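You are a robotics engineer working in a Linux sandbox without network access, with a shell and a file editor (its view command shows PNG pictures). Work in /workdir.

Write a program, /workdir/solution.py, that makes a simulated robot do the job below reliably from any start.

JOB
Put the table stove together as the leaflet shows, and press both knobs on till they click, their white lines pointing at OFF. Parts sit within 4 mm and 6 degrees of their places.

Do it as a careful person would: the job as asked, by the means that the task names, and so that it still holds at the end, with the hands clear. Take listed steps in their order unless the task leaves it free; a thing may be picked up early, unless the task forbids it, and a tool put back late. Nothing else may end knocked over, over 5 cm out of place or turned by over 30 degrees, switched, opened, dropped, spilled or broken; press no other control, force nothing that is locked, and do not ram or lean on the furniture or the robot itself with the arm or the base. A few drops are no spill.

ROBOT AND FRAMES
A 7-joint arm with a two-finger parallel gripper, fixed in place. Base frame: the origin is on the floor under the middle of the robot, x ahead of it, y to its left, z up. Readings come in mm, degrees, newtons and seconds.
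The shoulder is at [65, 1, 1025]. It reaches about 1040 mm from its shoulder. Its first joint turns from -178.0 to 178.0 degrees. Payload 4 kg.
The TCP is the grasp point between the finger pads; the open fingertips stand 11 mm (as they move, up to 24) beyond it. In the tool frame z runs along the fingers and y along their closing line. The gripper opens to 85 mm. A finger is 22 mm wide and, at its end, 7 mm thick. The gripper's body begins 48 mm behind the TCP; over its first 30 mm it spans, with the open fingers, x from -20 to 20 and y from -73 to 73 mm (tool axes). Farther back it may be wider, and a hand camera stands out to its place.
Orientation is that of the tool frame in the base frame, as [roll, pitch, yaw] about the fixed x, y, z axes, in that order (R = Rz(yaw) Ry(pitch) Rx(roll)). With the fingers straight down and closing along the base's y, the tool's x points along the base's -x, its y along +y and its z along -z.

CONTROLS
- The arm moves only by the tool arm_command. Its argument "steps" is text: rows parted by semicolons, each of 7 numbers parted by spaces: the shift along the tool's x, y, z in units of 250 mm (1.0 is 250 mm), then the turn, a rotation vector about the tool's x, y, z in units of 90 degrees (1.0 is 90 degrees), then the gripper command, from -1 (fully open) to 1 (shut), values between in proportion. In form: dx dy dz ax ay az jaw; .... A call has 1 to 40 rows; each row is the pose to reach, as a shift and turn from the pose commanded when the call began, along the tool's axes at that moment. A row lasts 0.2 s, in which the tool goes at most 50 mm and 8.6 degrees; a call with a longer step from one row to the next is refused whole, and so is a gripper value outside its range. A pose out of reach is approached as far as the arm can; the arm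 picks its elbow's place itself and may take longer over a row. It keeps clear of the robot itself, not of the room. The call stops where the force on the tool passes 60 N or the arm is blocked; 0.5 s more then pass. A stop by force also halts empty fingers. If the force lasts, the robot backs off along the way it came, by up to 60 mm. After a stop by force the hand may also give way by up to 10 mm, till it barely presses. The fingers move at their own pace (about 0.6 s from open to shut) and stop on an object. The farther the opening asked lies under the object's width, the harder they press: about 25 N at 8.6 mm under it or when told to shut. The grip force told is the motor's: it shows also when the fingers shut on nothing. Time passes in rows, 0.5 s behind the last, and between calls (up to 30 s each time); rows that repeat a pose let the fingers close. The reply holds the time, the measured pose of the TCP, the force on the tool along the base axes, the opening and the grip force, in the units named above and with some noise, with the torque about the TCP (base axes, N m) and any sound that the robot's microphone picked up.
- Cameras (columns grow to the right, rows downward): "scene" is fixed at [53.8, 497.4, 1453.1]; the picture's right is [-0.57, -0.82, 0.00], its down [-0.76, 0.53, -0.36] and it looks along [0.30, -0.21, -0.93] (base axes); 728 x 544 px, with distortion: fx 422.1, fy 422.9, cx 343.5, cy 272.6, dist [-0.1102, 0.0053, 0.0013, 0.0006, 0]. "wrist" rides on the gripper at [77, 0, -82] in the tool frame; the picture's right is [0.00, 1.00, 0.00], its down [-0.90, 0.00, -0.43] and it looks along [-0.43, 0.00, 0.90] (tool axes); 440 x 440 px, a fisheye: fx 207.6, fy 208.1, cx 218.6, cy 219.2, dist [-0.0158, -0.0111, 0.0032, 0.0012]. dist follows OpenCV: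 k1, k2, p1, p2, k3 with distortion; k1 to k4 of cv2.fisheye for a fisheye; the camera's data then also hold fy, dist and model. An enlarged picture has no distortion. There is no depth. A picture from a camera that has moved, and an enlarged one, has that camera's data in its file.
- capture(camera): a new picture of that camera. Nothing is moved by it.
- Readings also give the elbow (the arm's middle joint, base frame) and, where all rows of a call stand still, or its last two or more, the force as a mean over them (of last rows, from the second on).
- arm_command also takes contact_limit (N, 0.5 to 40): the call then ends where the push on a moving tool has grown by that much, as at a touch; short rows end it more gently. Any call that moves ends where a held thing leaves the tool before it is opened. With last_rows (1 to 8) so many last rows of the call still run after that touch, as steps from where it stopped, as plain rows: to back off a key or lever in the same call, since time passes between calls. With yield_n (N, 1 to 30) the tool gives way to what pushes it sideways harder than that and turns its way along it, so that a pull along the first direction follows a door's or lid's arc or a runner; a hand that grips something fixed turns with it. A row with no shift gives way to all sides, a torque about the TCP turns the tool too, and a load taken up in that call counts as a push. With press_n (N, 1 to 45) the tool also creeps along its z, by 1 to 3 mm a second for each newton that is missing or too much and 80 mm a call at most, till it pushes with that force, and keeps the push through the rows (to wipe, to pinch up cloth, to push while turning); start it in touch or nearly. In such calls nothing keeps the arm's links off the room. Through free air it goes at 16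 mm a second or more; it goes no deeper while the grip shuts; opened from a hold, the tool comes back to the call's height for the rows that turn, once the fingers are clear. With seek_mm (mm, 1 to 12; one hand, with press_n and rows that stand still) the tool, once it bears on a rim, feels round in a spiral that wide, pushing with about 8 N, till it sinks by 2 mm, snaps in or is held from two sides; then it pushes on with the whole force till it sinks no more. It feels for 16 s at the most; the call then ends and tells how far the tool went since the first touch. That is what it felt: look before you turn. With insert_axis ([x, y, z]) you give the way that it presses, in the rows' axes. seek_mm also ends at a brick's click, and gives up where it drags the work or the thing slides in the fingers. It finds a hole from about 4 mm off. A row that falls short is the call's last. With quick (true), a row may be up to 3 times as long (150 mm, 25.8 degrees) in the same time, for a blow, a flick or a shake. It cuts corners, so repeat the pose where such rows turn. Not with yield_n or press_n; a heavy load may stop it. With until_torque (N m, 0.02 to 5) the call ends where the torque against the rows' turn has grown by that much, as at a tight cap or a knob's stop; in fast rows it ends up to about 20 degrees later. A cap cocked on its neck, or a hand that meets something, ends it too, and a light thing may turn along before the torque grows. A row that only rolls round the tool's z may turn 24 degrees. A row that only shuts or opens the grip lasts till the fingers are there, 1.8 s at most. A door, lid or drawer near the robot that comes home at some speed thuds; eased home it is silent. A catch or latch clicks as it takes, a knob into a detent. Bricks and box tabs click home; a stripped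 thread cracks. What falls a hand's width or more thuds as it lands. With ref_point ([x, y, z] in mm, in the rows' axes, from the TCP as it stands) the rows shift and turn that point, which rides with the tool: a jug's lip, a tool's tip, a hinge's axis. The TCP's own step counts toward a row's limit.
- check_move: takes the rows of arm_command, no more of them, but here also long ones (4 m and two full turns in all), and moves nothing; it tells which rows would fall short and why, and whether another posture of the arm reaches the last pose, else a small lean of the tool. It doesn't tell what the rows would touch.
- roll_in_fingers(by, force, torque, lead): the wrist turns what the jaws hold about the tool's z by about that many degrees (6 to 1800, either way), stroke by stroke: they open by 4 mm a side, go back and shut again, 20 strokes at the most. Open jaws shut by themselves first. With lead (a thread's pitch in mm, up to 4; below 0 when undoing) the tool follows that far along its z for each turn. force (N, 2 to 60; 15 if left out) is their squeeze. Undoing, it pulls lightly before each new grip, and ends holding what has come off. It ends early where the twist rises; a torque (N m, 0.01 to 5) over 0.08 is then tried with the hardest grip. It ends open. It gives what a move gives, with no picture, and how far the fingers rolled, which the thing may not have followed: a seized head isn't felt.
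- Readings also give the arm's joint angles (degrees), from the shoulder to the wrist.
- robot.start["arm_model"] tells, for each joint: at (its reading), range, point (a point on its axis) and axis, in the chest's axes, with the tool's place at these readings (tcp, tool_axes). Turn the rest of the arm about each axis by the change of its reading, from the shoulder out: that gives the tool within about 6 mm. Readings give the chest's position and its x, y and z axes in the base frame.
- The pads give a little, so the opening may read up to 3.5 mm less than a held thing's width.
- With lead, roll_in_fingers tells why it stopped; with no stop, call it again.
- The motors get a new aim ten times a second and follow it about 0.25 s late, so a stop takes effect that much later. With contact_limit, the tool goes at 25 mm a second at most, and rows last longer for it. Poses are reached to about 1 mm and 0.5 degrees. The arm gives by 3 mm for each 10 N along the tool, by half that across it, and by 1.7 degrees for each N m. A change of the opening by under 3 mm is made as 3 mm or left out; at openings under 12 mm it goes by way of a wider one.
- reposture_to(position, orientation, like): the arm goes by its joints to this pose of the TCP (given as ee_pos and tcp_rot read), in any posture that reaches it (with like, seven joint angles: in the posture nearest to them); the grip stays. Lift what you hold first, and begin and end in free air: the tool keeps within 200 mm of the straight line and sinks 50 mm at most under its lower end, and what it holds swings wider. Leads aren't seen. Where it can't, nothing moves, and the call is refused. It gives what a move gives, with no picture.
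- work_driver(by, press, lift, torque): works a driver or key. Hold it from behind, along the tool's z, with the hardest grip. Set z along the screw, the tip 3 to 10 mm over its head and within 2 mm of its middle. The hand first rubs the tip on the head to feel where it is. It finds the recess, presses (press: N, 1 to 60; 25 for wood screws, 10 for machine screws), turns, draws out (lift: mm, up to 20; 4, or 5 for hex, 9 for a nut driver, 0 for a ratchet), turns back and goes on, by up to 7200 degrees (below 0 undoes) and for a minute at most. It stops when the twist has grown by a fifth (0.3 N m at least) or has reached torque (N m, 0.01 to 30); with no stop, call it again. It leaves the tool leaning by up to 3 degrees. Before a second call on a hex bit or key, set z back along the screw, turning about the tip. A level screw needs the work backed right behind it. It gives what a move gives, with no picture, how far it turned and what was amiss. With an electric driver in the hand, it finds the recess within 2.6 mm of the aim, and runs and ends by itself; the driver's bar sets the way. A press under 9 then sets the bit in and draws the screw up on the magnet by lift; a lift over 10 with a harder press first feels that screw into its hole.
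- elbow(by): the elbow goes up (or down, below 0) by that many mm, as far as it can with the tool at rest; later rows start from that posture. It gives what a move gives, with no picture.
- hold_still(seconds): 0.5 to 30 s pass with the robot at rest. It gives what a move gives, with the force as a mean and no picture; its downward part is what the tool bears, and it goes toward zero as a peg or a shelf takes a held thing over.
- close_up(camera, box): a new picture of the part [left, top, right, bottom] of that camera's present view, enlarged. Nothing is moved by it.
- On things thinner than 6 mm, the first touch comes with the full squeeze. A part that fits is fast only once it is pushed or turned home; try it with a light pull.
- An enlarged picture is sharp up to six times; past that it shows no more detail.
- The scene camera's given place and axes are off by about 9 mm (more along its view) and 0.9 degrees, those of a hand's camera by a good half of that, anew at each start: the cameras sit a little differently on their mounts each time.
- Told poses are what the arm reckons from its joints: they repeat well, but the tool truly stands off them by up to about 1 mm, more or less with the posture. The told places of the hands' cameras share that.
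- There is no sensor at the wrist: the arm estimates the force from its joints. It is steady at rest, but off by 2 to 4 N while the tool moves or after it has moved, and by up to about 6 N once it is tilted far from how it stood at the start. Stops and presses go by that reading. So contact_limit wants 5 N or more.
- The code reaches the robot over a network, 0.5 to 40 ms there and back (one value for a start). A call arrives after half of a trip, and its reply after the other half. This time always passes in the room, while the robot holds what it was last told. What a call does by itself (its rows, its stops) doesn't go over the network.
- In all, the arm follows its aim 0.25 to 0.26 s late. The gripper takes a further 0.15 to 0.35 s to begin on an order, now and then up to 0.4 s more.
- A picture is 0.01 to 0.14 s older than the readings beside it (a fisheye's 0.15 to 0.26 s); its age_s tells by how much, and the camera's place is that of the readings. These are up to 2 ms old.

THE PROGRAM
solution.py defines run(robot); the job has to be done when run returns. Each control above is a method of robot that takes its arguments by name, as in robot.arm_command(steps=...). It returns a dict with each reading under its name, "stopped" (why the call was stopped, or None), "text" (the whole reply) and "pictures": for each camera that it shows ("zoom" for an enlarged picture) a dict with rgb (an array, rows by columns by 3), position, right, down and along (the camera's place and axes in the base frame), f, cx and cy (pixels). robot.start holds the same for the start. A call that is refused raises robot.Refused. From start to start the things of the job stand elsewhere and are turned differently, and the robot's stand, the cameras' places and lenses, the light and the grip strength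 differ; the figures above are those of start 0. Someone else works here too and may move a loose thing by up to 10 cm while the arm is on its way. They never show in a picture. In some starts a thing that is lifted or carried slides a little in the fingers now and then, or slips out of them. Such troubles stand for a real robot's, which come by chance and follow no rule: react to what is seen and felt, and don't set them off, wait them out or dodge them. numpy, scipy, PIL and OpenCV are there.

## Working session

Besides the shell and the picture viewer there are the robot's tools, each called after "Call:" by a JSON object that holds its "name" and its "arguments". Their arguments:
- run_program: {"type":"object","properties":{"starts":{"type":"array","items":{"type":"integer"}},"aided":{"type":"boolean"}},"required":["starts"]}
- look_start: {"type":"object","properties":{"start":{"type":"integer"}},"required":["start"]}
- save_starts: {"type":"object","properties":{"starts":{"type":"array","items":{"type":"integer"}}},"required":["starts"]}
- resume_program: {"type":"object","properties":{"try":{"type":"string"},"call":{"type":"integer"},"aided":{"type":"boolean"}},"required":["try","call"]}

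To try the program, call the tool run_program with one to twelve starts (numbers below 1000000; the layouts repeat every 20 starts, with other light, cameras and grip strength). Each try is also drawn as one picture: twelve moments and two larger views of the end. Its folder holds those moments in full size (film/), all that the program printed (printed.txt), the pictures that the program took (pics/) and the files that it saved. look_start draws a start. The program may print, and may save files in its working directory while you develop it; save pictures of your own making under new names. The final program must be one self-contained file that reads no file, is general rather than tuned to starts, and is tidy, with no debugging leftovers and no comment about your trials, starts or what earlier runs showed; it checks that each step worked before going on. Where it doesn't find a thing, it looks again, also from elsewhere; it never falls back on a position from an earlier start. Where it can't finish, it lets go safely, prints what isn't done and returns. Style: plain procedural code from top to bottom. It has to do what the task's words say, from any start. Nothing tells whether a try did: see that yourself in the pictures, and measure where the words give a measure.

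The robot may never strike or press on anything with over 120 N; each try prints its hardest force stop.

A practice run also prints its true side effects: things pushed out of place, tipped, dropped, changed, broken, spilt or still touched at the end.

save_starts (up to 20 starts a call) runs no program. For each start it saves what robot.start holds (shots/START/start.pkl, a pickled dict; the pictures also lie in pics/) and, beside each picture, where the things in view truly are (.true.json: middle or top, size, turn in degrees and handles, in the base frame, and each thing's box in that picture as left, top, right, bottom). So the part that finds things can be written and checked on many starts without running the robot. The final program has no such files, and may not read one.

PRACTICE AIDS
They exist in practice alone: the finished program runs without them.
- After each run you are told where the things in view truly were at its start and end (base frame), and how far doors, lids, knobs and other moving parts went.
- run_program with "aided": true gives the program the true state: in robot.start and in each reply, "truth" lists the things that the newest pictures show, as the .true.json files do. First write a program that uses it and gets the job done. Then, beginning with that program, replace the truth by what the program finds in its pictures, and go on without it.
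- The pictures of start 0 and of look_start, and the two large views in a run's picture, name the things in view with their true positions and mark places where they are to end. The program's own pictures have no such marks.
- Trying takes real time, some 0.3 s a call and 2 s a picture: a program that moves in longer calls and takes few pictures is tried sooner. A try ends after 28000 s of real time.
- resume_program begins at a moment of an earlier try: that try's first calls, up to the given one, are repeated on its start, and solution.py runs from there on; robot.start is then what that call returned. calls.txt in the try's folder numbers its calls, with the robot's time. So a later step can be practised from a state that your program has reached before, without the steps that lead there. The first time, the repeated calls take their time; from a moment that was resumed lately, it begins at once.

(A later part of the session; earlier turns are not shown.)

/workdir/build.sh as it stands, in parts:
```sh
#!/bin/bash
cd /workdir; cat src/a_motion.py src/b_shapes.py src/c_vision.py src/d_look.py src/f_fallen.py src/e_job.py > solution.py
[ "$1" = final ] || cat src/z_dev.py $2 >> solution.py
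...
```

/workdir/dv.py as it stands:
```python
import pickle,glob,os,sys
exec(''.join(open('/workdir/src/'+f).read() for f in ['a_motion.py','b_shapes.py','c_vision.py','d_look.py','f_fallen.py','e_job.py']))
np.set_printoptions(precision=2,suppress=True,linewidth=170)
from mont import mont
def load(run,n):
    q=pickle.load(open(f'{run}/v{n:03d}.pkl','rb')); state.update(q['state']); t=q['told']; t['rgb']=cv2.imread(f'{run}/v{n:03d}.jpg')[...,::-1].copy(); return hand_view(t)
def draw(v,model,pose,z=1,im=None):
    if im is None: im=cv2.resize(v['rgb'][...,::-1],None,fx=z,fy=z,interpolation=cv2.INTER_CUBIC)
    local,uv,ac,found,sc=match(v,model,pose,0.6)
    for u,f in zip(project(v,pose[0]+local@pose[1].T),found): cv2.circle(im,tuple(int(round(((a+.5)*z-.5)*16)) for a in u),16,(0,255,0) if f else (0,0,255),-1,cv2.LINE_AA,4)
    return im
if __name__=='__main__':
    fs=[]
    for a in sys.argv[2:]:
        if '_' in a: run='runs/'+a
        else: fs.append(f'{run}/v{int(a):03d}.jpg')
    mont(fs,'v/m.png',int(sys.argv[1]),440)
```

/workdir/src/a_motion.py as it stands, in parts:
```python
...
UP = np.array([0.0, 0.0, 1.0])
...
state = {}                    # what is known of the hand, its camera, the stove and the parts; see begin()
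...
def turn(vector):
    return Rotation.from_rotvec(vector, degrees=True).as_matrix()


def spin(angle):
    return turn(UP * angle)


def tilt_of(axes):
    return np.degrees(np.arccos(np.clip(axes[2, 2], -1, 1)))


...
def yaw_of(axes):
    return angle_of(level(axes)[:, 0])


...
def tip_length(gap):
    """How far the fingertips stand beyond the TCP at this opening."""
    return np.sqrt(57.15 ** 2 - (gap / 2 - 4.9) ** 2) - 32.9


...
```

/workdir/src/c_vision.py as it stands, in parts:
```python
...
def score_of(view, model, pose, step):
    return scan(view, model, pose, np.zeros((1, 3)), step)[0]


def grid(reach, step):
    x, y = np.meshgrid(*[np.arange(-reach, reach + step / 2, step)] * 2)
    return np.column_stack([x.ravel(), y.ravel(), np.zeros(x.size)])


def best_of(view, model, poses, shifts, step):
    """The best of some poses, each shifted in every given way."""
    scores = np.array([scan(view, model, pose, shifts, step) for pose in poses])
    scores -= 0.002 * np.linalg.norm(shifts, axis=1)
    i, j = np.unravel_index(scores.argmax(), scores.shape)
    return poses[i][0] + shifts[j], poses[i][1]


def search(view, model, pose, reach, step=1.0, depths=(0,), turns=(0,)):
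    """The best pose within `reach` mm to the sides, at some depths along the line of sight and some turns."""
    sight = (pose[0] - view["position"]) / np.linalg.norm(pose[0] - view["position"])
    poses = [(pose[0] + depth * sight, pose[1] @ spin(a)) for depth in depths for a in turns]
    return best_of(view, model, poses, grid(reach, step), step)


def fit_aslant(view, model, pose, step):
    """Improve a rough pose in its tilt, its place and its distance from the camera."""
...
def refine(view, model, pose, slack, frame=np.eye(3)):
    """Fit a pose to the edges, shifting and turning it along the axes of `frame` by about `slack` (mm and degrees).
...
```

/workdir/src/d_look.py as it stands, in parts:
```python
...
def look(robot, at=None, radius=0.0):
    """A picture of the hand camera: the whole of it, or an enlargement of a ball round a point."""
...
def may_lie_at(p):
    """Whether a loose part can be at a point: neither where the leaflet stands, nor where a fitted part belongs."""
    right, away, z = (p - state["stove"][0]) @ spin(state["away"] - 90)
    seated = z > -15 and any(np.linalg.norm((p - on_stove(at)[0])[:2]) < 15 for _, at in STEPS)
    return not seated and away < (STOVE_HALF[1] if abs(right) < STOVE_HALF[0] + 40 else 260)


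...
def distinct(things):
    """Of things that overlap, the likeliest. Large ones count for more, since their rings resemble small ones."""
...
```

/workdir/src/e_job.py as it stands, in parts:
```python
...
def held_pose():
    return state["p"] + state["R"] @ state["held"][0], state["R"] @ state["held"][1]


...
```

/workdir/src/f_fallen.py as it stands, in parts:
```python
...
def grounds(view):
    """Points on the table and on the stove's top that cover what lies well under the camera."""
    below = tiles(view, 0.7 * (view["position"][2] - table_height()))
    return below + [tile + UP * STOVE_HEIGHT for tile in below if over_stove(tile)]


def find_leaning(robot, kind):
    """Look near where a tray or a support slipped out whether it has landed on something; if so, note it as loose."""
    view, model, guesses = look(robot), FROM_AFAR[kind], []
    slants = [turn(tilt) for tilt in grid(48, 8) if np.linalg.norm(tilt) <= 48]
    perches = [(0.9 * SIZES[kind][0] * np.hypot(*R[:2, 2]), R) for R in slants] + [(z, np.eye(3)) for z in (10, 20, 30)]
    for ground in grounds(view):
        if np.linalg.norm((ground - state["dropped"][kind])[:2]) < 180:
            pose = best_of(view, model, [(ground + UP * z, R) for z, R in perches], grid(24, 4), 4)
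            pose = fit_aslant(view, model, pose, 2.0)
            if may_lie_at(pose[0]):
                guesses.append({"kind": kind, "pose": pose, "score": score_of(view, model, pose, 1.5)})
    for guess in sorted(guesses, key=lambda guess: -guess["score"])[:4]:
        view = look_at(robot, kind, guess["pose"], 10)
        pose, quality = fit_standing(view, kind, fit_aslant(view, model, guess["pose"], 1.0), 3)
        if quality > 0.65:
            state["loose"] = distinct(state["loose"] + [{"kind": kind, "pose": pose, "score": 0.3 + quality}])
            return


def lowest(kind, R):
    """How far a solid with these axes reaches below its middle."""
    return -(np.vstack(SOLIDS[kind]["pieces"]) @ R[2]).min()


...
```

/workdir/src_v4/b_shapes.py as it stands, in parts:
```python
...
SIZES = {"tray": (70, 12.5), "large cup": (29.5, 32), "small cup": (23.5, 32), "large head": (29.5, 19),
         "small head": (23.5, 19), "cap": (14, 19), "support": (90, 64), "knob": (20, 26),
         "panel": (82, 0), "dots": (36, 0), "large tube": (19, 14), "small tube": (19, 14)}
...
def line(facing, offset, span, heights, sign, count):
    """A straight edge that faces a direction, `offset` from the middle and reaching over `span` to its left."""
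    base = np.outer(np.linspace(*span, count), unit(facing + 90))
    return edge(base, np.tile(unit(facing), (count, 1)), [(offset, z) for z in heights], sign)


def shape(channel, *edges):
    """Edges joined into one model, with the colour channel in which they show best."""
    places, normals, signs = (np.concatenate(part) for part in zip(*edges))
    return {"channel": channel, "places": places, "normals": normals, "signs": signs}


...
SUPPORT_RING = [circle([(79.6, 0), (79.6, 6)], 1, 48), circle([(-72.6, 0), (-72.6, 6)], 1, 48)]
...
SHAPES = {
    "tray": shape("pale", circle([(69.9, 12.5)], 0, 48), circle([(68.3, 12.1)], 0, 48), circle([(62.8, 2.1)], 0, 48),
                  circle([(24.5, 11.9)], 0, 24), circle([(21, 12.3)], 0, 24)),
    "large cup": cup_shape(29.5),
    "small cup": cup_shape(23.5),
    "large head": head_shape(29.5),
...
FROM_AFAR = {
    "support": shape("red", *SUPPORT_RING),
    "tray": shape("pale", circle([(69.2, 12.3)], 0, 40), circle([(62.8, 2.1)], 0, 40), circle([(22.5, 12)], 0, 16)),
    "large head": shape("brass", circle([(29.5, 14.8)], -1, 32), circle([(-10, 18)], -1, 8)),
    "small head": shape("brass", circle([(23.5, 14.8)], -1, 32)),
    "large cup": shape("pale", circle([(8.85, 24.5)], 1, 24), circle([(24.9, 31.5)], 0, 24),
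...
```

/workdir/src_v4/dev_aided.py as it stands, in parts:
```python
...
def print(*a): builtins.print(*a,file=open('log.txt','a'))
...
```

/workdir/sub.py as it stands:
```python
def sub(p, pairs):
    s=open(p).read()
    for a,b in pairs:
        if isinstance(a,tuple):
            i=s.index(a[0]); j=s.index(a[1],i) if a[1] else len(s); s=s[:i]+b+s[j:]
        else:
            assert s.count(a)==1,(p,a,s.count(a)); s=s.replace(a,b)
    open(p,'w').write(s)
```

View /workdir/v/m.png

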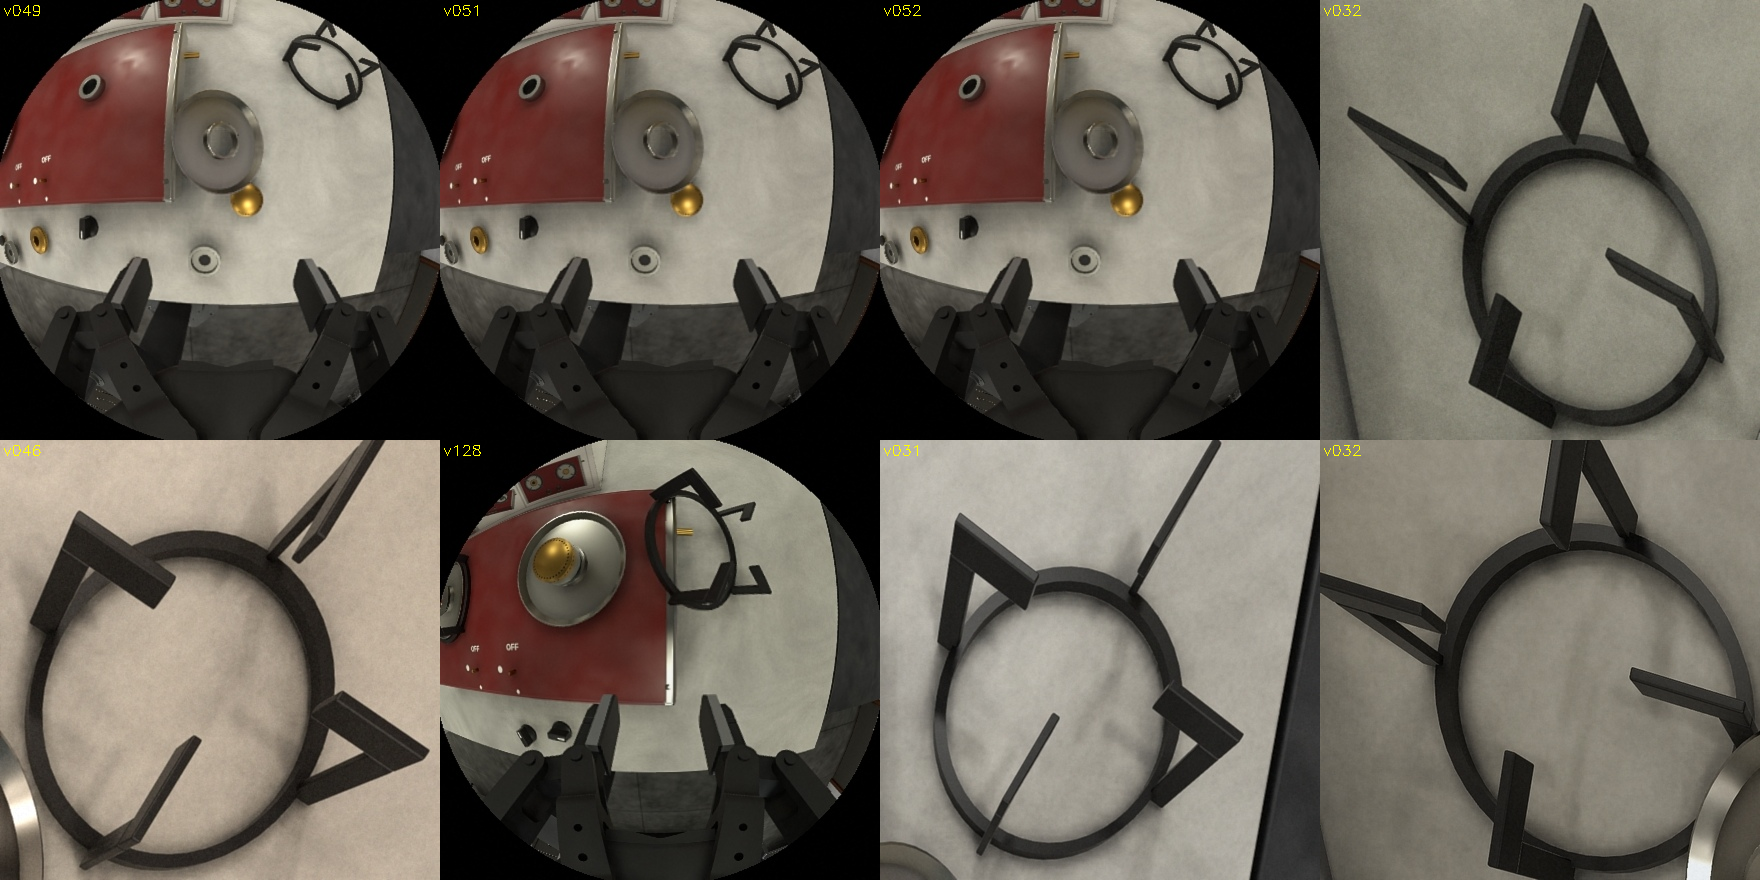

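```bash
cd /workdir && cat > t_lean.py <<'E'
exec(open("dv.py").read().split("if __name__")[0])
import time,re
cases=[]
for f in sorted(glob.glob('runs/%s_start*/log.txt'%sys.argv[1])):
    L=open(f).read().split('\n'); tr=None
    for i,l in enumerate(L):
        m=re.search(r"DROP (\w+) .*\]\), \[(.*?)\], 'tilt', (\d+)",l)
        if m: tr=(m.group(1),np.array(m.group(2).split(','),float),int(m.group(3))); k=0
        if 'find_leaning' in l and tr and k<2:
            k+=1; cases.append((os.path.dirname(f),int(re.search(r' p(\d+)\]',L[i-1]).group(1))+1,*tr))
def facing(view,pose):
    s=view["position"]-pose[0]; return np.degrees(np.arccos(s@pose[1][:,2]/np.linalg.norm(s)))
for run,n,kind,c,tilt in cases:
    v=load(run,n); look=lambda robot,*a: v; out=[]
    def look_at(robot,kind,pose,m):
        out.append(f"d{np.linalg.norm(pose[0]+pose[1][:,2]*SIZES[kind][1]/2-c):.0f} t{tilt_of(pose[1]):.0f} f{facing(v,pose):.0f} s{score_of(v,FROM_AFAR[kind],pose,1.5):.2f}"); return v
    def fit_standing(*a): return a[2],0
    state['loose']=[]; t=time.time(); find_leaning(None,kind)
    print(run[5:],n,kind,tilt,'|',' | '.join(out),round(time.time()-t,1),flush=True)
E
python3 - <<'E'
from sub import sub
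sub('src/f_fallen.py',[(('def find_leaning','def lowest'),'''def perches(view, kind, ground):
    """The poses in which a tray or a support can lie on something at a point and still turn its top to the camera."""
    slants = [turn(tilt) for tilt in grid(56, 8) if np.linalg.norm(tilt) <= 56]
    poses = [(ground + UP * 0.9 * SIZES[kind][0] * np.hypot(*R[:2, 2]), R) for R in slants]
    poses += [(ground + UP * z, np.eye(3)) for z in (10, 20, 30)]
    return [(p, R) for p, R in poses if (view["position"] - p) @ R[:, 2] > 0.45 * np.linalg.norm(view["position"] - p)]


def find_leaning(robot, kind):
    """Look near where a tray or a support slipped out whether it has landed on something; if so, note it as loose."""
    view, model, guesses = look(robot), FROM_AFAR[kind], []
    for ground in grounds(view):
        if np.linalg.norm((ground - state["dropped"][kind])[:2]) < 180:
            pose = fit_aslant(view, model, best_of(view, model, perches(view, kind, ground), grid(24, 4), 4), 2.0)
            if may_lie_at(pose[0]):
                guesses.append({"kind": kind, "pose": pose, "score": score_of(view, model, pose, 1.5)})
    for guess in sorted(guesses, key=lambda guess: -guess["score"])[:4]:
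        view = look_at(robot, kind, guess["pose"], 10)
        pose, quality = fit_standing(view, kind, fit_aslant(view, model, guess["pose"], 1.0), 3)
        if quality > 0.65:
            state["loose"] = distinct(state["loose"] + [{"kind": kind, "pose": pose, "score": 0.3 + quality}])
            return


''')])
E
timeout 560 python3 t_lean.py 029
```

```text
029_start0 33 tray 46 | d176 t3 f41 s0.55 | d173 t7 f31 s0.53 | d2 t45 f47 s0.49 | d4 t47 f49 s0.47 9.5
029_start0 39 tray 46 | d181 t0 f38 s0.54 | d184 t10 f28 s0.50 | d3 t45 f48 s0.50 | d4 t47 f49 s0.48 9.4
029_start131 94 support 39 | d5 t38 f51 s0.72 | d5 t38 f51 s0.72 | d136 t31 f9 s0.44 | d78 t21 f43 s0.41 10.5
029_start131 108 support 33 | d4 t33 f41 s0.64 | d4 t34 f41 s0.63 | d4 t34 f41 s0.63 | d61 t58 f42 s0.46 10.3
029_start131 123 support 33 | d27 t38 f47 s0.74 | d30 t36 f45 s0.73 | d166 t40 f28 s0.46 | d144 t48 f22 s0.44 9.6
029_start14 34 tray 35 | d140 t4 f39 s0.56 | d6 t34 f36 s0.56 | d6 t34 f36 s0.56 | d146 t3 f36 s0.56 9.4
029_start14 51 tray 34 | d2 t34 f35 s0.47 | d11 t36 f32 s0.42 | d7 t16 f26 s0.41 | d4 t26 f21 s0.40 10.1
029_start14 57 tray 34 | d2 t34 f35 s0.50 | d5 t29 f31 s0.49 | d6 t13 f22 s0.43 | d10 t36 f32 s0.43 10.1
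029_start2 33 tray 39 | d151 t4 f33 s0.54 | d134 t4 f39 s0.54 | d2 t40 f47 s0.52 | d134 t6 f34 s0.48 9.6
029_start2 50 tray 33 | d2 t34 f35 s0.52 | d9 t22 f23 s0.42 | d20 t22 f18 s0.42 | d6 t33 f30 s0.40 9.8
029_start2 56 tray 33 | d209 t3 f39 s0.58 | d3 t34 f35 s0.52 | d3 t34 f35 s0.52 | d8 t29 f26 s0.42 9.1
029_start4 32 tray 43 | d4 t43 f50 s0.51 | d13 t45 f50 s0.40 | d204 t49 f23 s0.32 | d105 t45 f55 s0.26 8.6
029_start4 48 tray 38 | d128 t4 f37 s0.56 | d130 t3 f34 s0.56 | d136 t6 f34 s0.56 | d6 t36 f43 s0.52 9.0
029_start4 54 tray 38 | d146 t0 f33 s0.56 | d121 t4 f30 s0.55 | d132 t7 f39 s0.54 | d3 t38 f45 s0.54 9.3
029_start5 33 tray 37 | d162 t3 f40 s0.56 | d2 t36 f40 s0.45 | d10 t44 f39 s0.43 | d122 t46 f33 s0.34 9.4
029_start5 42 tray 37 | d173 t0 f37 s0.57 | d2 t36 f41 s0.44 | d9 t47 f41 s0.42 | d120 t60 f34 s0.35 9.5
029_start5 102 tray 37 | d2 t36 f43 s0.51 | d191 t25 f54 s0.41 | d22 t24 f31 s0.36 | d209 t48 f50 s0.30 8.9
029_start5 107 tray 37 | d6 t36 f42 s0.51 | d192 t18 f55 s0.39 | d189 t22 f38 s0.37 | d17 t20 f26 s0.33 9.0
029_start7 33 tray 48 | d22 t40 f47 s0.52 | d140 t3 f31 s0.49 | d122 t6 f24 s0.48 | d24 t54 f48 s0.34 9.3
029_start7 40 tray 48 | d23 t40 f47 s0.51 | d125 t7 f37 s0.49 | d146 t3 f34 s0.48 | d83 t48 f25 s0.36 8.6
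029_start7 56 tray 34 | d1 t34 f38 s0.51 | d160 t68 f29 s0.40 | d12 t41 f33 s0.37 | d170 t44 f25 s0.33 8.3
029_start7 62 tray 34 | d1 t34 f38 s0.52 | d5 t31 f36 s0.51 | d161 t50 f12 s0.37 | d12 t38 f44 s0.34 8.0
029_start9 33 tray 34 | d1 t34 f42 s0.52 | d131 t33 f18 s0.37 | d21 t52 f44 s0.35 | d128 t40 f30 s0.30 8.7
029_start9 47 tray 40 | d2 t40 f45 s0.50 | d4 t40 f48 s0.45 | d131 t28 f61 s0.30 | d148 t47 f7 s0.29 8.8
029_start9 52 tray 40 | d3 t40 f45 s0.52 | d3 t39 f46 s0.47 | d120 t35 f65 s0.29 | d54 t14 f30 s0.29 9.3
029_start9 114 support 7 | d6 t7 f26 s0.50 | d5 t9 f32 s0.46 | d5 t9 f32 s0.46 | d5 t9 f32 s0.46 10.4
029_start9 128 support 39 | d2 t38 f53 s0.55 | d3 t40 f54 s0.53 | d157 t32 f7 s0.48 | d135 t52 f31 s0.46 9.9
029_start9 134 support 39 | d2 t40 f43 s0.58 | d2 t40 f43 s0.56 | d142 t41 f20 s0.44 | d134 t49 f27 s0.43 9.7
```

```bash
cd /workdir && grep -A48 "453 p106\] DROP" runs/029_start131/log.txt | cut -c1-170; echo; grep -A75 "418 p106\] DROP" runs/029_start9/log.txt | cut -c1-170
```

```text
 [453 p106] DROP support edge from [310.  50.  72.] to (array([315.,  60.,   3.]), [803.0, 232.0, 813.0], 'tilt', 33)
 [458 p107] look_around  -> None knob[401, 244]0.73 knob[316, 371]0.69
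 [460 p109] find_leaning (support) -> None <support [792.1 247.3 783.3]y29.3t33.0 s0.96>
 [460 p109] plan_grip  -> (26.58 27 0.31) 
 [464 p110] look_around  -> None knob[401, 244]0.73 knob[316, 371]0.69
 [465 p111] measure (support [792.1 247.3 783.3]y29.3t33.0 12) -> ([790.9 246.  785.2]y29.5t32.9 0.72) 
 [465 p111] plan_grip  -> (26.79 27 0.31) 
  [469 p112] measure (support [790.9 246.  785.2]y29.5t32.9 4) -> ([790.5 245.9 785.6]y29.6t33.2 0.74) 
  [477 p113] check_hold  -> True [21.3 -0.1 90.6] tilt [26.5 -9.8 13.5] q 0.49 gap 4.7
 [477 p113] take  -> True 
  [481 p114] check_hold  -> True [21.3 -0.1 90.6] tilt [-0.1  0.1 -0.1] q 0.29 gap 4.7
  [482 p115] measure (tray [654.1 337.2 810. ]y-44.7t0.0 6) -> ([654.5 337.5 810.1]y-44.7t0.0 0.80) 
  [484 p115] lower  -> None [655.2 336.6 835.4] F[-1.3 -2.2  0.9]
  [489 p116] check_hold  -> True [21.3 -0.1 90.6] tilt [-0.  -0.1 -0. ] q 0.21 gap 4.7
  [490 p117] measure (tray [654.1 337.2 810. ]y-44.7t0.0 6) -> ([653.  336.7 810. ]y-44.7t0.0 0.77) 
  [492 p117] lower  -> None [651.6 337.9 867.8] F[-1.9  0.9  0.7]
  [497 p118] check_hold  -> True [21.3 -0.1 90.6] tilt [-0.  0. -0.] q 0.27 gap 4.7
  [498 p119] measure (tray [654.1 337.2 810. ]y-44.7t0.0 6) -> ([655.6 337.2 810.3]y-44.7t0.0 0.63) 
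  [500 p119] lower  -> None [654.3 338.8 882.6] F[-1.7  0.2  0.6]
 [501 p119] set_in_place  -> False 
 [507 p119] put_back  -> None 
  [514 p121] measure (panel [470.2 343.3 810. ]y-44.7t0.0 5) -> ([470.  343.2 810. ]y-44.7t0.0 1.00) 
 [514 p121] check_stove () -> False [537.2 411.1 810. ]y-44.7t0.0
 [518 p122] look_around  -> None knob[401, 244]0.73 knob[316, 371]0.69
 [520 p124] find_leaning (support) -> None <support [787.1 272.7 785.5]y19.2t37.8 s1.07>
 [520 p124] plan_grip  -> (12.63 36 0.31) 
 [523 p125] look_around  -> None knob[401, 244]0.73 knob[316, 371]0.69
 [524 p126] measure (support [787.1 272.7 785.5]y19.2t37.8 12) -> ([785.5 270.8 787.5]y18.9t37.3 0.66) 
 [524 p126] plan_grip  -> (12.50 36 0.31) 
  [528 p127] measure (support [785.5 270.8 787.5]y18.9t37.3 4) -> ([785.4 270.6 788.4]y19.2t37.7 0.60) 
  [537 p128] check_hold  -> True [ 8.3 -0.5 92.3] tilt [ 21.1 -23.4  15.1] q 0.69 gap 4.7
 [537 p128] take  -> True 
  [541 p129] check_hold  -> True [ 7.8 -0.8 91.9] tilt [-0.5 -0.7 -0.4] q 0.68 gap 4.7
  [542 p130] measure (tray [654.1 337.2 810. ]y-44.7t0.0 6) -> ([655.5 337.2 810.1]y-44.7t0.0 0.77) 
  [548 p130] lower  -> -0.50 [655.1 338.1 809.6] F[1.3 0.2 0.1]
 [548 p130] set_in_place  -> True 
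  [553 p131] measure (support [654.1 337.2 810. ]y0.3t0.0 8) -> ([655.3 336.7 809.5]y0.6t0.1 0.73) 
 [553 p131] inspect  -> (True <support [655.3 336.7 809.5]y0.6t0.1 s0.73>) 
[553 p131] fit_part  -> True 
[553 p131] > fit_part (knob (-45.00 -95.30) 2)
 [553 p131] plan_grip  -> (40.00 12 45.31) 
 [557 p132] look_around  -> None knob[401, 244]0.73 knob[317, 372]0.73
 [558 p133] measure (knob [316.3 371.2 740. ]y40.0t0.0 12) -> ([316.4 370.4 740. ]y38.8t0.0 0.93) 
 [558 p133] plan_grip  -> (38.76 12 45.31) 
  [562 p134] measure (knob [316.4 370.4 740. ]y38.8t0.0 4) -> ([316.4 370.6 740. ]y38.8t0.0 0.94) 
  [573 p135] check_hold  -> True [-4. -1. 37.] tilt [0.9 0.6 0.2] q 0.96 gap 13.3
 [573 p135] take  -> True 
  [577 p136] check_hold  -> True [-3.8 -0.7 37.1] tilt [-0.2  0.1 -0. ] q 0.96 gap 13.3
  [578 p137] measure (dots [438.2 375.  810. ]y-44.7t0.0 6) -> ([438.3 374.8 810. ]y-44.7t0.0 1.00) 

 [418 p106] DROP support stove from [-177.   36.   85.] to (array([-179.,   30.,   42.]), [460.0, 616.0, 851.0], 'tilt', 7)
  [423 p107] measure (support [490.  584.5 809.3]y-1.1t0.0 8) -> ([491.2 581.8 807.4]y-6.5t0.9 0.18) 
  [426 p108] measure (support [490.  584.5 809.3]y-1.1t0.0 8) -> ([489.9 589.8 809.6]y4.3t1.1 0.20) 
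  [429 p109] measure (support [490.  584.5 809.3]y-1.1t0.0 8) -> ([487.8 585.1 805.4]y-4.1t0.5 0.14) 
 [429 p109] inspect  -> (False None) 
  [436 p111] measure (panel [493.5 400.5 809.3]y-46.1t0.0 5) -> ([493.4 400.3 809.3]y-46.2t0.0 1.00) 
 [436 p111] check_stove () -> False [562.2 466.6 809.3]y-46.1t0.0
  [441 p113] measure (support [464.7 615.4 809.3]y0.0t0.0 3) -> ([463.5 619.2 809.3]y83.3t0.0 0.41) 
 [441 p113] look_around  -> None support[968, 195]0.73 knob[451, 264]0.74 knob[381, 311]0.65 knob[253, 281]0.50
 [443 p115] find_leaning (support) -> None <support [463.5 614.9 816.6]y79.7t6.1 s0.97> <support [968.  195.5 739.3]y12.0t0.0 s0.73>
 [443 p115] plan_grip  -> (79.83 6 88.90) 
 [446 p116] look_around  -> None support[968, 195]0.73 knob[451, 264]0.74 knob[381, 311]0.65 knob[253, 281]0.50
 [447 p117] measure (support [463.5 614.9 816.6]y79.7t6.1 12) -> ([463.1 613.8 818.1]y79.5t6.4 0.71) 
 [447 p117] plan_grip  -> (79.67 6 88.90) 
  [451 p118] measure (support [463.1 613.8 818.1]y79.5t6.4 4) -> ([463.  613.8 818. ]y79.4t6.5 0.77) 
  [462 p119] check_hold  -> True [46.4 -0.1 77.4] tilt [-4.9 -3.7 -0.5] q 0.70 gap 5.0
 [462 p119] take  -> True 
  [466 p120] check_hold  -> True [46.5 -0.1 77.5] tilt [-0.2 -0.5 -0. ] q 0.76 gap 5.0
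  [467 p121] measure (tray [490.  584.5 809.3]y-46.1t0.0 6) -> ([490.1 584.5 809.3]y-46.1t0.0 0.80) 
  [473 p121] lower  -> 0.29 [490.2 584.  809.6] F[-0.3  1.1  1. ]
 [473 p121] set_in_place  -> True 
  [478 p122] measure (support [490.  584.5 809.3]y-1.1t0.0 8) -> ([490.4 584.  809.2]y-1.1t0.2 0.78) 
 [478 p122] inspect  -> (True <support [490.4 584.  809.2]y-1.1t0.2 s0.78>) 
[478 p122] fit_part  -> True 
[478 p122] > fit_part (support (135.00 29.70) 1)
 [478 p122] plan_grip  -> (12.00 33 -1.10) 
 [482 p123] look_around  -> None support[970, 196]0.74 knob[451, 264]0.74 knob[381, 311]0.65 knob[253, 281]0.50
 [483 p124] measure (support [968.  195.5 739.3]y12.0t0.0 12) -> ([969.5 194.2 738.9]y12.9t0.4 0.74) 
 [483 p124] plan_grip  -> (12.87 33 -1.10) 
  [487 p125] measure (support [969.5 194.2 738.9]y12.9t0.4 4) -> ([969.5 194.2 739.2]y12.9t0.3 0.72) 
  [495 p126] check_hold  -> True [13.1 -0.5 92.3] tilt [0.1 0.2 0.1] q 0.71 gap 5.0
 [495 p126] take  -> True 
 [502 p126] DROP support edge from [280.  63.  75.] to (array([307.,  56.,   4.]), [815.0, 284.0, 813.0], 'tilt', 39)
 [507 p127] look_around  -> None knob[451, 264]0.74 knob[381, 311]0.65 knob[253, 281]0.50
 [512 p132] find_leaning (support) -> None 
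 [515 p133] look_around  -> None knob[451, 264]0.74 knob[381, 311]0.65 knob[253, 281]0.50
 [520 p138] find_leaning (support) -> None 
 [523 p139] look_around  -> None knob[451, 264]0.74 knob[381, 311]0.65 knob[253, 281]0.50
 [524 p140] find_leaning (support) -> None 
 [527 p141] look_around  -> None knob[451, 264]0.74 knob[381, 311]0.65 knob[253, 281]0.50
 [528 p142] find_leaning (support) -> None 
 [531 p143] look_around  -> None knob[382, 312]0.80 knob[451, 265]0.72 knob[253, 281]0.50
 [536 p148] find_leaning (support) -> None 
 [539 p149] look_around  -> None knob[382, 312]0.80 knob[451, 265]0.72 knob[253, 281]0.50
 [544 p154] find_leaning (support) -> None 
  [548 p156] measure (support [784.1 300.  809.3]y0.0t0.0 3) -> ([783.9 299.5 809.3]y7.5t0.0 0.21) 
 [548 p156] look_around  -> None knob[382, 312]0.80 knob[451, 265]0.72 knob[253, 281]0.50
 [550 p158] find_leaning (support) -> None <support [802.3 299.1 785.3]y15.7t37.8 s1.03>
 [550 p158] plan_grip  -> (9.84 33 -1.10) 
 [553 p159] look_around  -> None knob[382, 312]0.80 knob[451, 265]0.72 knob[253, 281]0.50
 [554 p160] measure (support [802.3 299.1 785.3]y15.7t37.8 12) -> ([801.5 298.3 786.5]y15.9t37.8 0.67) 
 [554 p160] plan_grip  -> (9.96 33 -1.10) 
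  [558 p161] measure (support [801.5 298.3 786.5]y15.9t37.8 4) -> ([801.5 298.2 787.1]y16.0t38.3 0.72) 
  [569 p162] check_hold  -> True [13.1  0.3 92.2] tilt [ 24.7 -19.9  15.9] q 0.71 gap 5.0
 [569 p162] take  -> True 
  [573 p163] check_hold  -> True [12.5 -0.7 92.2] tilt [ 0.  -0.1  0. ] q 0.67 gap 5.0
  [574 p164] measure (tray [677.2 389.9 809.3]y-46.1t0.0 6) -> ([678.1 390.2 809.3]y-46.1t0.0 0.81) 
  [577 p164] lower  -> -0.25 [678.5 390.1 809. ] F[-1.5  0.5 -1.8]
 [577 p164] set_in_place  -> True 
  [582 p165] measure (support [677.2 389.9 809.3]y-1.1t0.0 8) -> ([678.4 390.1 809.5]y-1.7t0.2 0.80) 
 [582 p165] inspect  -> (True <support [678.4 390.1 809.5]y-1.7t0.2 s0.80>) 
[582 p165] fit_part  -> True 
[582 p165] > fit_part (knob (-45.00 -95.30) 2)
 [582 p165] plan_grip  -> (64.00 12 43.90) 
 [586 p166] look_around  -> None knob[450, 265]0.74 knob[381, 312]0.74 knob[253, 281]0.50
 [587 p167] measure (knob [381.8 312.3 739.3]y64.0t0.0 12) -> ([380.8 310.5 739.3]y63.9t0.0 0.94) 
 [587 p167] plan_grip  -> (63.89 12 43.90) 
  [591 p168] measure (knob [380.8 310.5 739.3]y63.9t0.0 4) -> ([380.6 310.6 739.3]y63.9t0.0 0.90) 
  [599 p169] check_hold  -> True [-2.5  0.  37.5] tilt [0.  0.4 0. ] q 0.91 gap 13.2
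 [599 p169] take  -> True 
  [603 p170] check_hold  -> True [-2.5 -0.4 37.5] tilt [ 0.1 -0.2  0. ] q 0.91 gap 13.2
  [604 p171] measure (dots [462.3 432.9 809.3]y-46.1t0.0 6) -> ([462.1 432.7 809.3]y-46.1t0.0 1.00) 
  [610 p171] lower  -> 1.09 [462.4 432.6 811.4] F[-2.  2.  0.]
   [617 p171] text  : snap [458.6 428.7 847.3] [-8.3 -3.8 19.5] 13.2
  [618 p171] press_home  -> True [462.  432.7 810.1] F[-4.3  1.4  2.4]
 [618 p171] set_in_place  -> True 
```

```bash
cd /workdir && cat > t2.py <<'E'
exec(open("dv.py").read().split("if __name__")[0])
ims=[]
run='runs/029_start131'
for n in (111,112,113,114,116,118):
    v=load(run,n); 
    pose=held_pose() if state['held'] else None
    im=cv2.resize(v['rgb'][...,::-1],(440,440))
    if pose: im=cv2.resize(draw(v,SHAPES['support'],pose),(440,440))
    ims.append(im)
run='runs/029_start9'
for n in (129,135): v=load(run,n); ims.append(cv2.resize(v['rgb'][...,::-1],(440,440)))
cv2.imwrite('v/m.png',np.vstack([np.hstack(ims[:4]),np.hstack(ims[4:])]))
E
python3 t2.py
```

```text
(no output)
```

View /workdir/v/m.png

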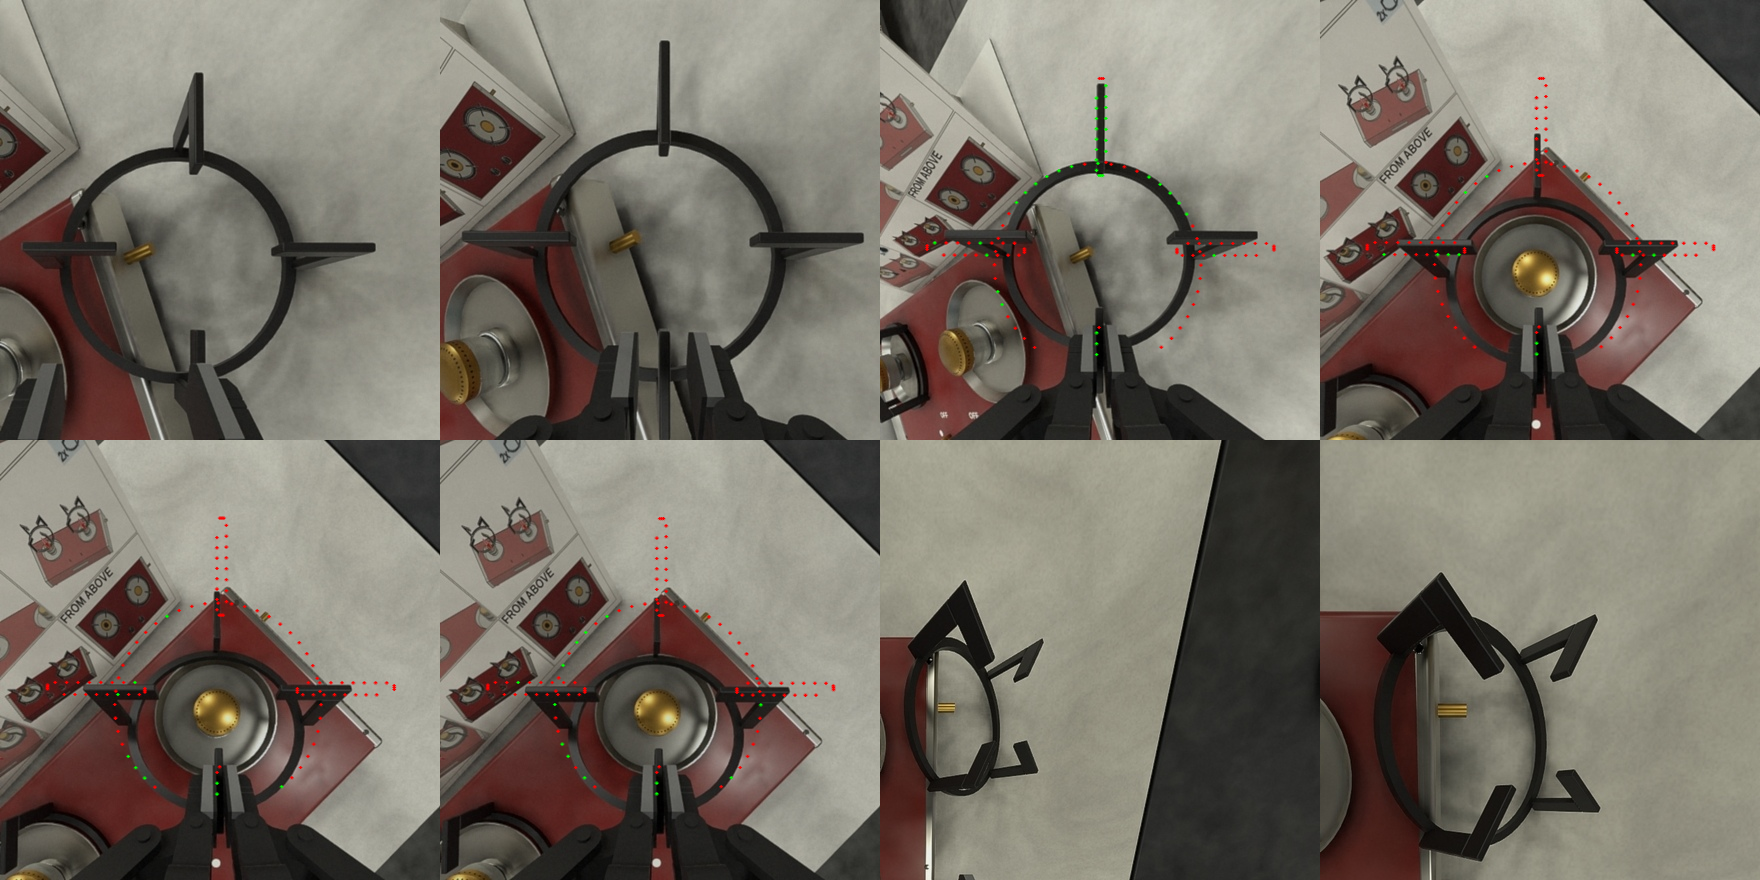

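```bash
cd /workdir && cat > t2.py <<'E'
exec(open("dv.py").read().split("if __name__")[0])
ims=[]
run='runs/029_start131'; M=SHAPES['support']
for n in (113,114,116,118):
    v=load(run,n); p,R=held_pose(); hand,axes=v['hand']; pads=hand+axes[:,2]*(tip_length(5)-6)
    sight=(p-v['position'])/np.linalg.norm(p-v['position']); frame=np.column_stack([np.cross(axes[:,1],sight),axes[:,1],sight])
    res=[]
    for a in range(-45,46,3):
        for d in range(-12,13,3):
            S=turn(axes[:,1]*a); sh=grid(10,0.7); sh=sh[abs(sh[:,1])<2.2]@frame.T
            q=best_of(v,M,[(pads+S@(p-pads)+sight*d,S@R)],sh,0.7); res.append((score_of(v,M,q,0.7),a,d,q))
    s,a,d,q=max(res,key=lambda r:r[0]); q,Q=refine(v,M,q,(3,2,3,1,4,3),frame)
    print(n,round(s,2),a,d,Q,'pads in part',(pads-p)@R,(pads-q[0])@q[1],tilt_of(q[1]))
    ims.append(cv2.resize(draw(v,M,q),(440,440)))
run='runs/029_start9'
for w,n in ((128,129),(134,135)):
    v=load(run,w); look=lambda robot,*a: v; z=load(run,n); G=[]
    def look_at(robot,kind,pose,m): G.append(pose); return z
    state['loose']=[]; find_leaning(None,'support')
    pose=fit_aslant(z,FROM_AFAR['support'],G[0],1.0); print(pose[0],tilt_of(pose[1]))
    pose,q=fit_standing(z,'support',pose,3); print(pose[0],tilt_of(pose[1]),yaw_of(pose[1]),q); ims.append(cv2.resize(draw(z,M,pose),(440,440)))
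    pose,q=fit_standing(z,'support',fit_aslant(z,M,pose,0.7),2,(-2,0,2)); print(pose[0],tilt_of(pose[1]),yaw_of(pose[1]),q); ims.append(cv2.resize(draw(z,M,pose),(440,440)))
cv2.imwrite('v/m.png',np.vstack([np.hstack(ims[:4]),np.hstack(ims[4:])]))
E
python3 t2.py
```

```text
113 0.52 0 12 0.7217391304347827 pads in part [-51.53   1.79  54.4 ] [-61.61   1.39  67.31] 32.296552906427934
114 0.41 -15 12 0.6454545454545455 pads in part [-51.78   1.8   54.62] [-63.86   0.75  68.18] 13.183653468018536
116 0.38 -21 12 0.5833333333333334 pads in part [-51.85   2.04  54.42] [-64.84   0.73  64.89] 22.12731703378378
118 0.42 -21 12 0.6944444444444444 pads in part [-51.83   1.86  54.77] [-64.44   0.31  67.91] 20.81571512342894
[803.05 296.72 788.2 ] 39.256562592577644
[803.15 298.52 786.27] 38.157406296337165 9.992907367219688 0.5514705882352942
[804.17 298.35 781.28] 35.61915080002633 9.988971963483609 0.6323529411764706
[802.64 297.55 785.45] 38.481084414396626
[802.02 297.87 786.54] 38.01041322495804 10.20113855670671 0.625
[802.05 297.9  786.57] 37.988425371239835 10.237804409436245 0.6323529411764706
```

View /workdir/v/m.png

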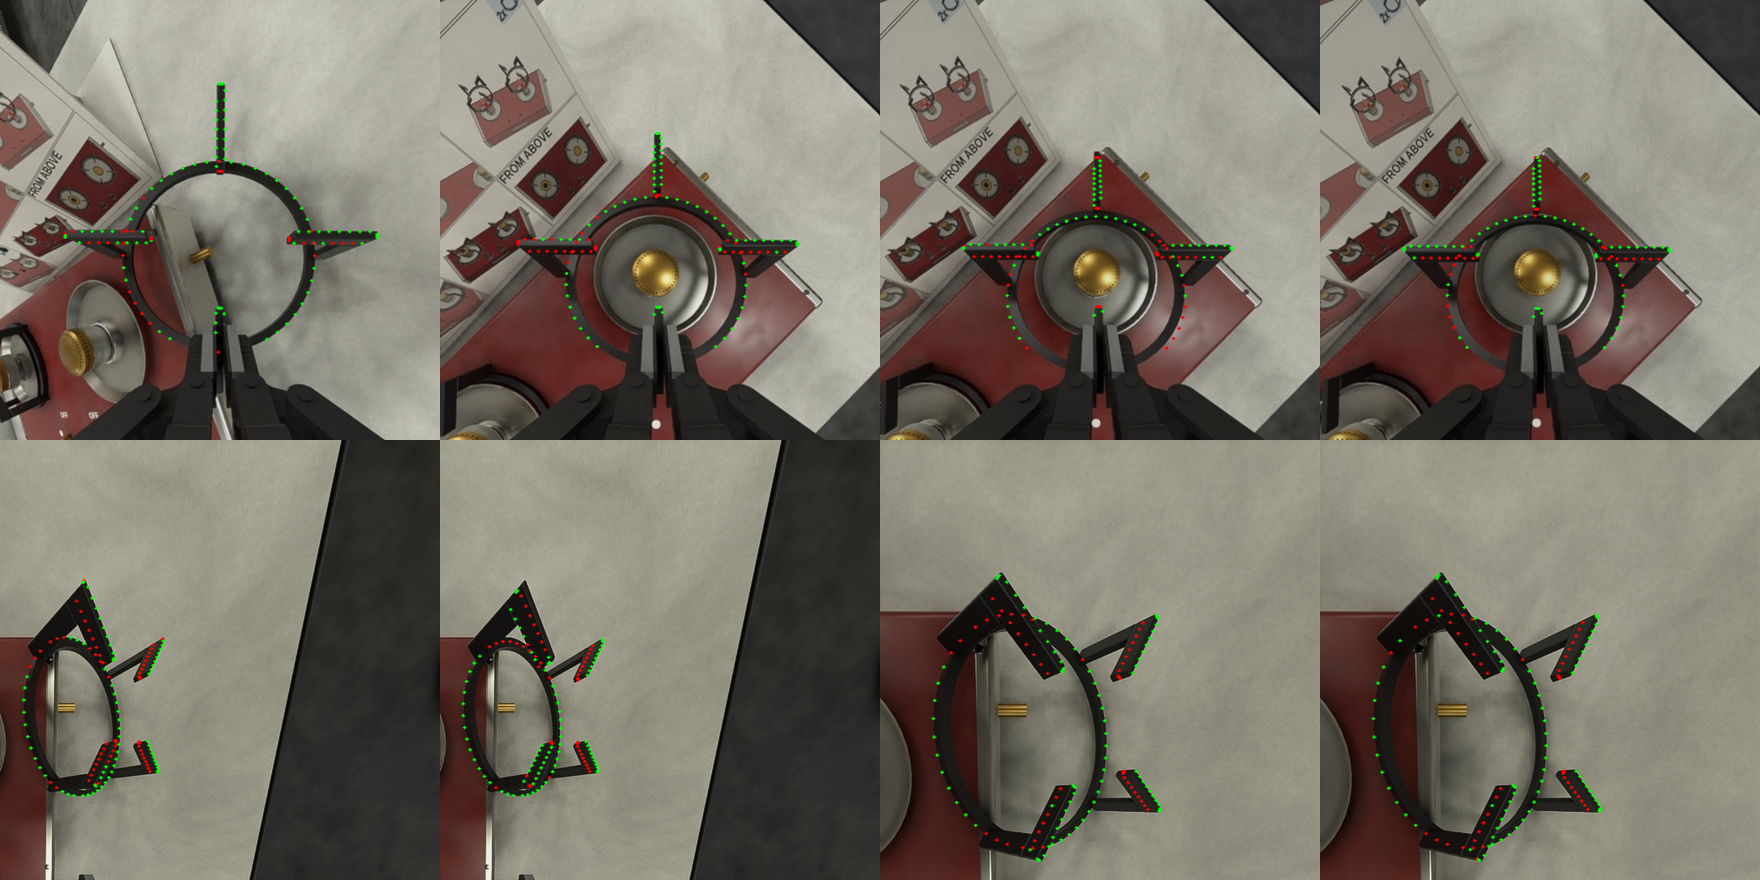

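```bash
cd /workdir && python3 - <<'E'
import re,glob,numpy as np,collections
T=collections.defaultdict(list)
for f in sorted(glob.glob('runs/01[3457]_start*/log.txt')+glob.glob('runs/02[4-8]_start*/log.txt')):
    for l in open(f):
        m=re.search(r'> fit_part \((.*?) \(',l)
        if m: kind=m.group(1)
        m=re.search(r'(p\d+)\] check_hold  -> True .* q ([\d.]+)',l)
        if m: T[kind].append((float(m.group(2)),f[5:-8]+' '+m.group(1)))
for k,v in T.items(): print(k,len(v),np.percentile([a for a,_ in v],[50,10,1]).round(2),sorted(v)[:4])
E
cat > t2.py <<'E'
exec(open("dv.py").read().split("if __name__")[0])
import re
cases=[]
for f in sorted(glob.glob('runs/028_start12[4-9]/log.txt')+glob.glob('runs/029_start9/log.txt')):
    for l in open(f):
        m=re.search(r' p(\d+)\] measure \(support .* -> \(\[(.*?)\]y([-\d.]+)t([\d.]+) ([\d.]+)\)',l)
        if m and float(m.group(5))>0.6 and float(m.group(4))<1: cases.append((os.path.dirname(f),int(m.group(1)),np.array(m.group(2).split(),float),float(m.group(3))))
V=[(load(r,n),dict(state),(p,spin(y))) for r,n,p,y in cases]
def arm(a,z,w=2.4,r0=42):
    return [line(a + 90, w, (-86, -45), (z, 63.3), 1, 8), line(a - 90, w, (45, 86), (z, 63.3), 1, 8),
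            line(a, 89.9, (-1, 1), (63.3,), 1, 3), line(a + 180, -r0, (-1, 1), (z, 63.3), 1, 3)]
for z,w,r0 in ((56,2.4,42),(53,2.4,42),(52,2.4,42),(51,2.4,42),(50,2.4,42),(49,2.4,42),(48,2.4,42),(50,2.1,42),(50,2.7,42),(50,2.4,41),(50,2.4,43)):
    M=shape("red", SUPPORT_RING[0], *[e for a in (0, 90, 180, 270) for e in arm(a,z,w,r0)]); Q=[];S=[];D=[]
    for v,st,pose in V:
        state.update(st); q,Qq=refine(v,M,pose,(4,4,2,2.5,2.5,3)); Q.append(Qq); S.append(score_of(v,M,q,0.3)); D.append(q[0]-pose[0])
    print(z,w,r0,len(Q),np.mean(Q).round(3),np.min(Q).round(2),np.mean(S).round(3),np.mean(D,0),np.abs(D).max(0))
E
python3 t2.py
```

```text
tray 306 [0.92 0.86 0.82] [(0.67, '013_start22 p30'), (0.78, '013_start21 p30'), (0.82, '014_start32 p37'), (0.82, '014_start33 p30')]
large cup 185 [0.93 0.89 0.86] [(0.83, '014_start36 p45'), (0.85, '014_start26 p44'), (0.86, '017_start109 p44'), (0.86, '024_start5 p50')]
small cup 145 [0.96 0.92 0.89] [(0.88, '014_start28 p51'), (0.89, '026_start8 p52'), (0.9, '015_start38 p87'), (0.91, '015_start31 p91')]
large head 142 [0.92 0.82 0.66] [(0.54, '013_start22 p59'), (0.63, '013_start23 p62'), (0.71, '013_start22 p60'), (0.72, '013_start54 p60')]
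small head 141 [0.9  0.84 0.47] [(0.4, '013_start23 p70'), (0.45, '013_start29 p70'), (0.49, '013_start23 p69'), (0.53, '013_start22 p66')]
cap 156 [0.98 0.9  0.75] [(0.67, '015_start31 p130'), (0.69, '017_start111 p72'), (0.8, '017_start109 p80'), (0.82, '015_start31 p127')]
support 270 [0.74 0.67 0.62] [(0.61, '013_start54 p94'), (0.61, '017_start104 p86'), (0.61, '028_start129 p89'), (0.62, '013_start29 p84')]
knob 274 [0.95 0.92 0.9 ] [(0.75, '013_start22 p95'), (0.88, '025_start119 p101'), (0.89, '013_start25 p93'), (0.9, '013_start20 p93')]
56 2.4 42 42 0.74 0.64 0.583 [-0.    0.   -0.03] [0.15 0.19 0.42]
53 2.4 42 42 0.812 0.73 0.612 [-0.02 -0.   -0.09] [0.2  0.17 0.56]
52 2.4 42 42 0.817 0.73 0.619 [-0.02 -0.01 -0.04] [0.16 0.1  0.34]
51 2.4 42 42 0.818 0.73 0.622 [-0.02 -0.01  0.05] [0.2  0.12 0.24]
50 2.4 42 42 0.823 0.74 0.623 [-0.01 -0.    0.08] [0.19 0.12 0.25]
49 2.4 42 42 0.802 0.69 0.622 [-0.01 -0.    0.07] [0.22 0.16 0.31]
48 2.4 42 42 0.753 0.64 0.611 [-0.01 -0.    0.02] [0.22 0.14 0.2 ]
50 2.1 42 42 0.823 0.73 0.628 [-0.01 -0.01  0.15] [0.17 0.17 0.28]
50 2.7 42 42 0.797 0.68 0.611 [-0.04 -0.03  0.01] [0.32 0.17 0.37]
50 2.4 41 42 0.732 0.63 0.579 [ 0.    0.01 -0.03] [0.16 0.28 0.49]
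50 2.4 43 42 0.819 0.69 0.611 [ 0.01  0.04 -0.15] [0.16 0.44 0.83]
```

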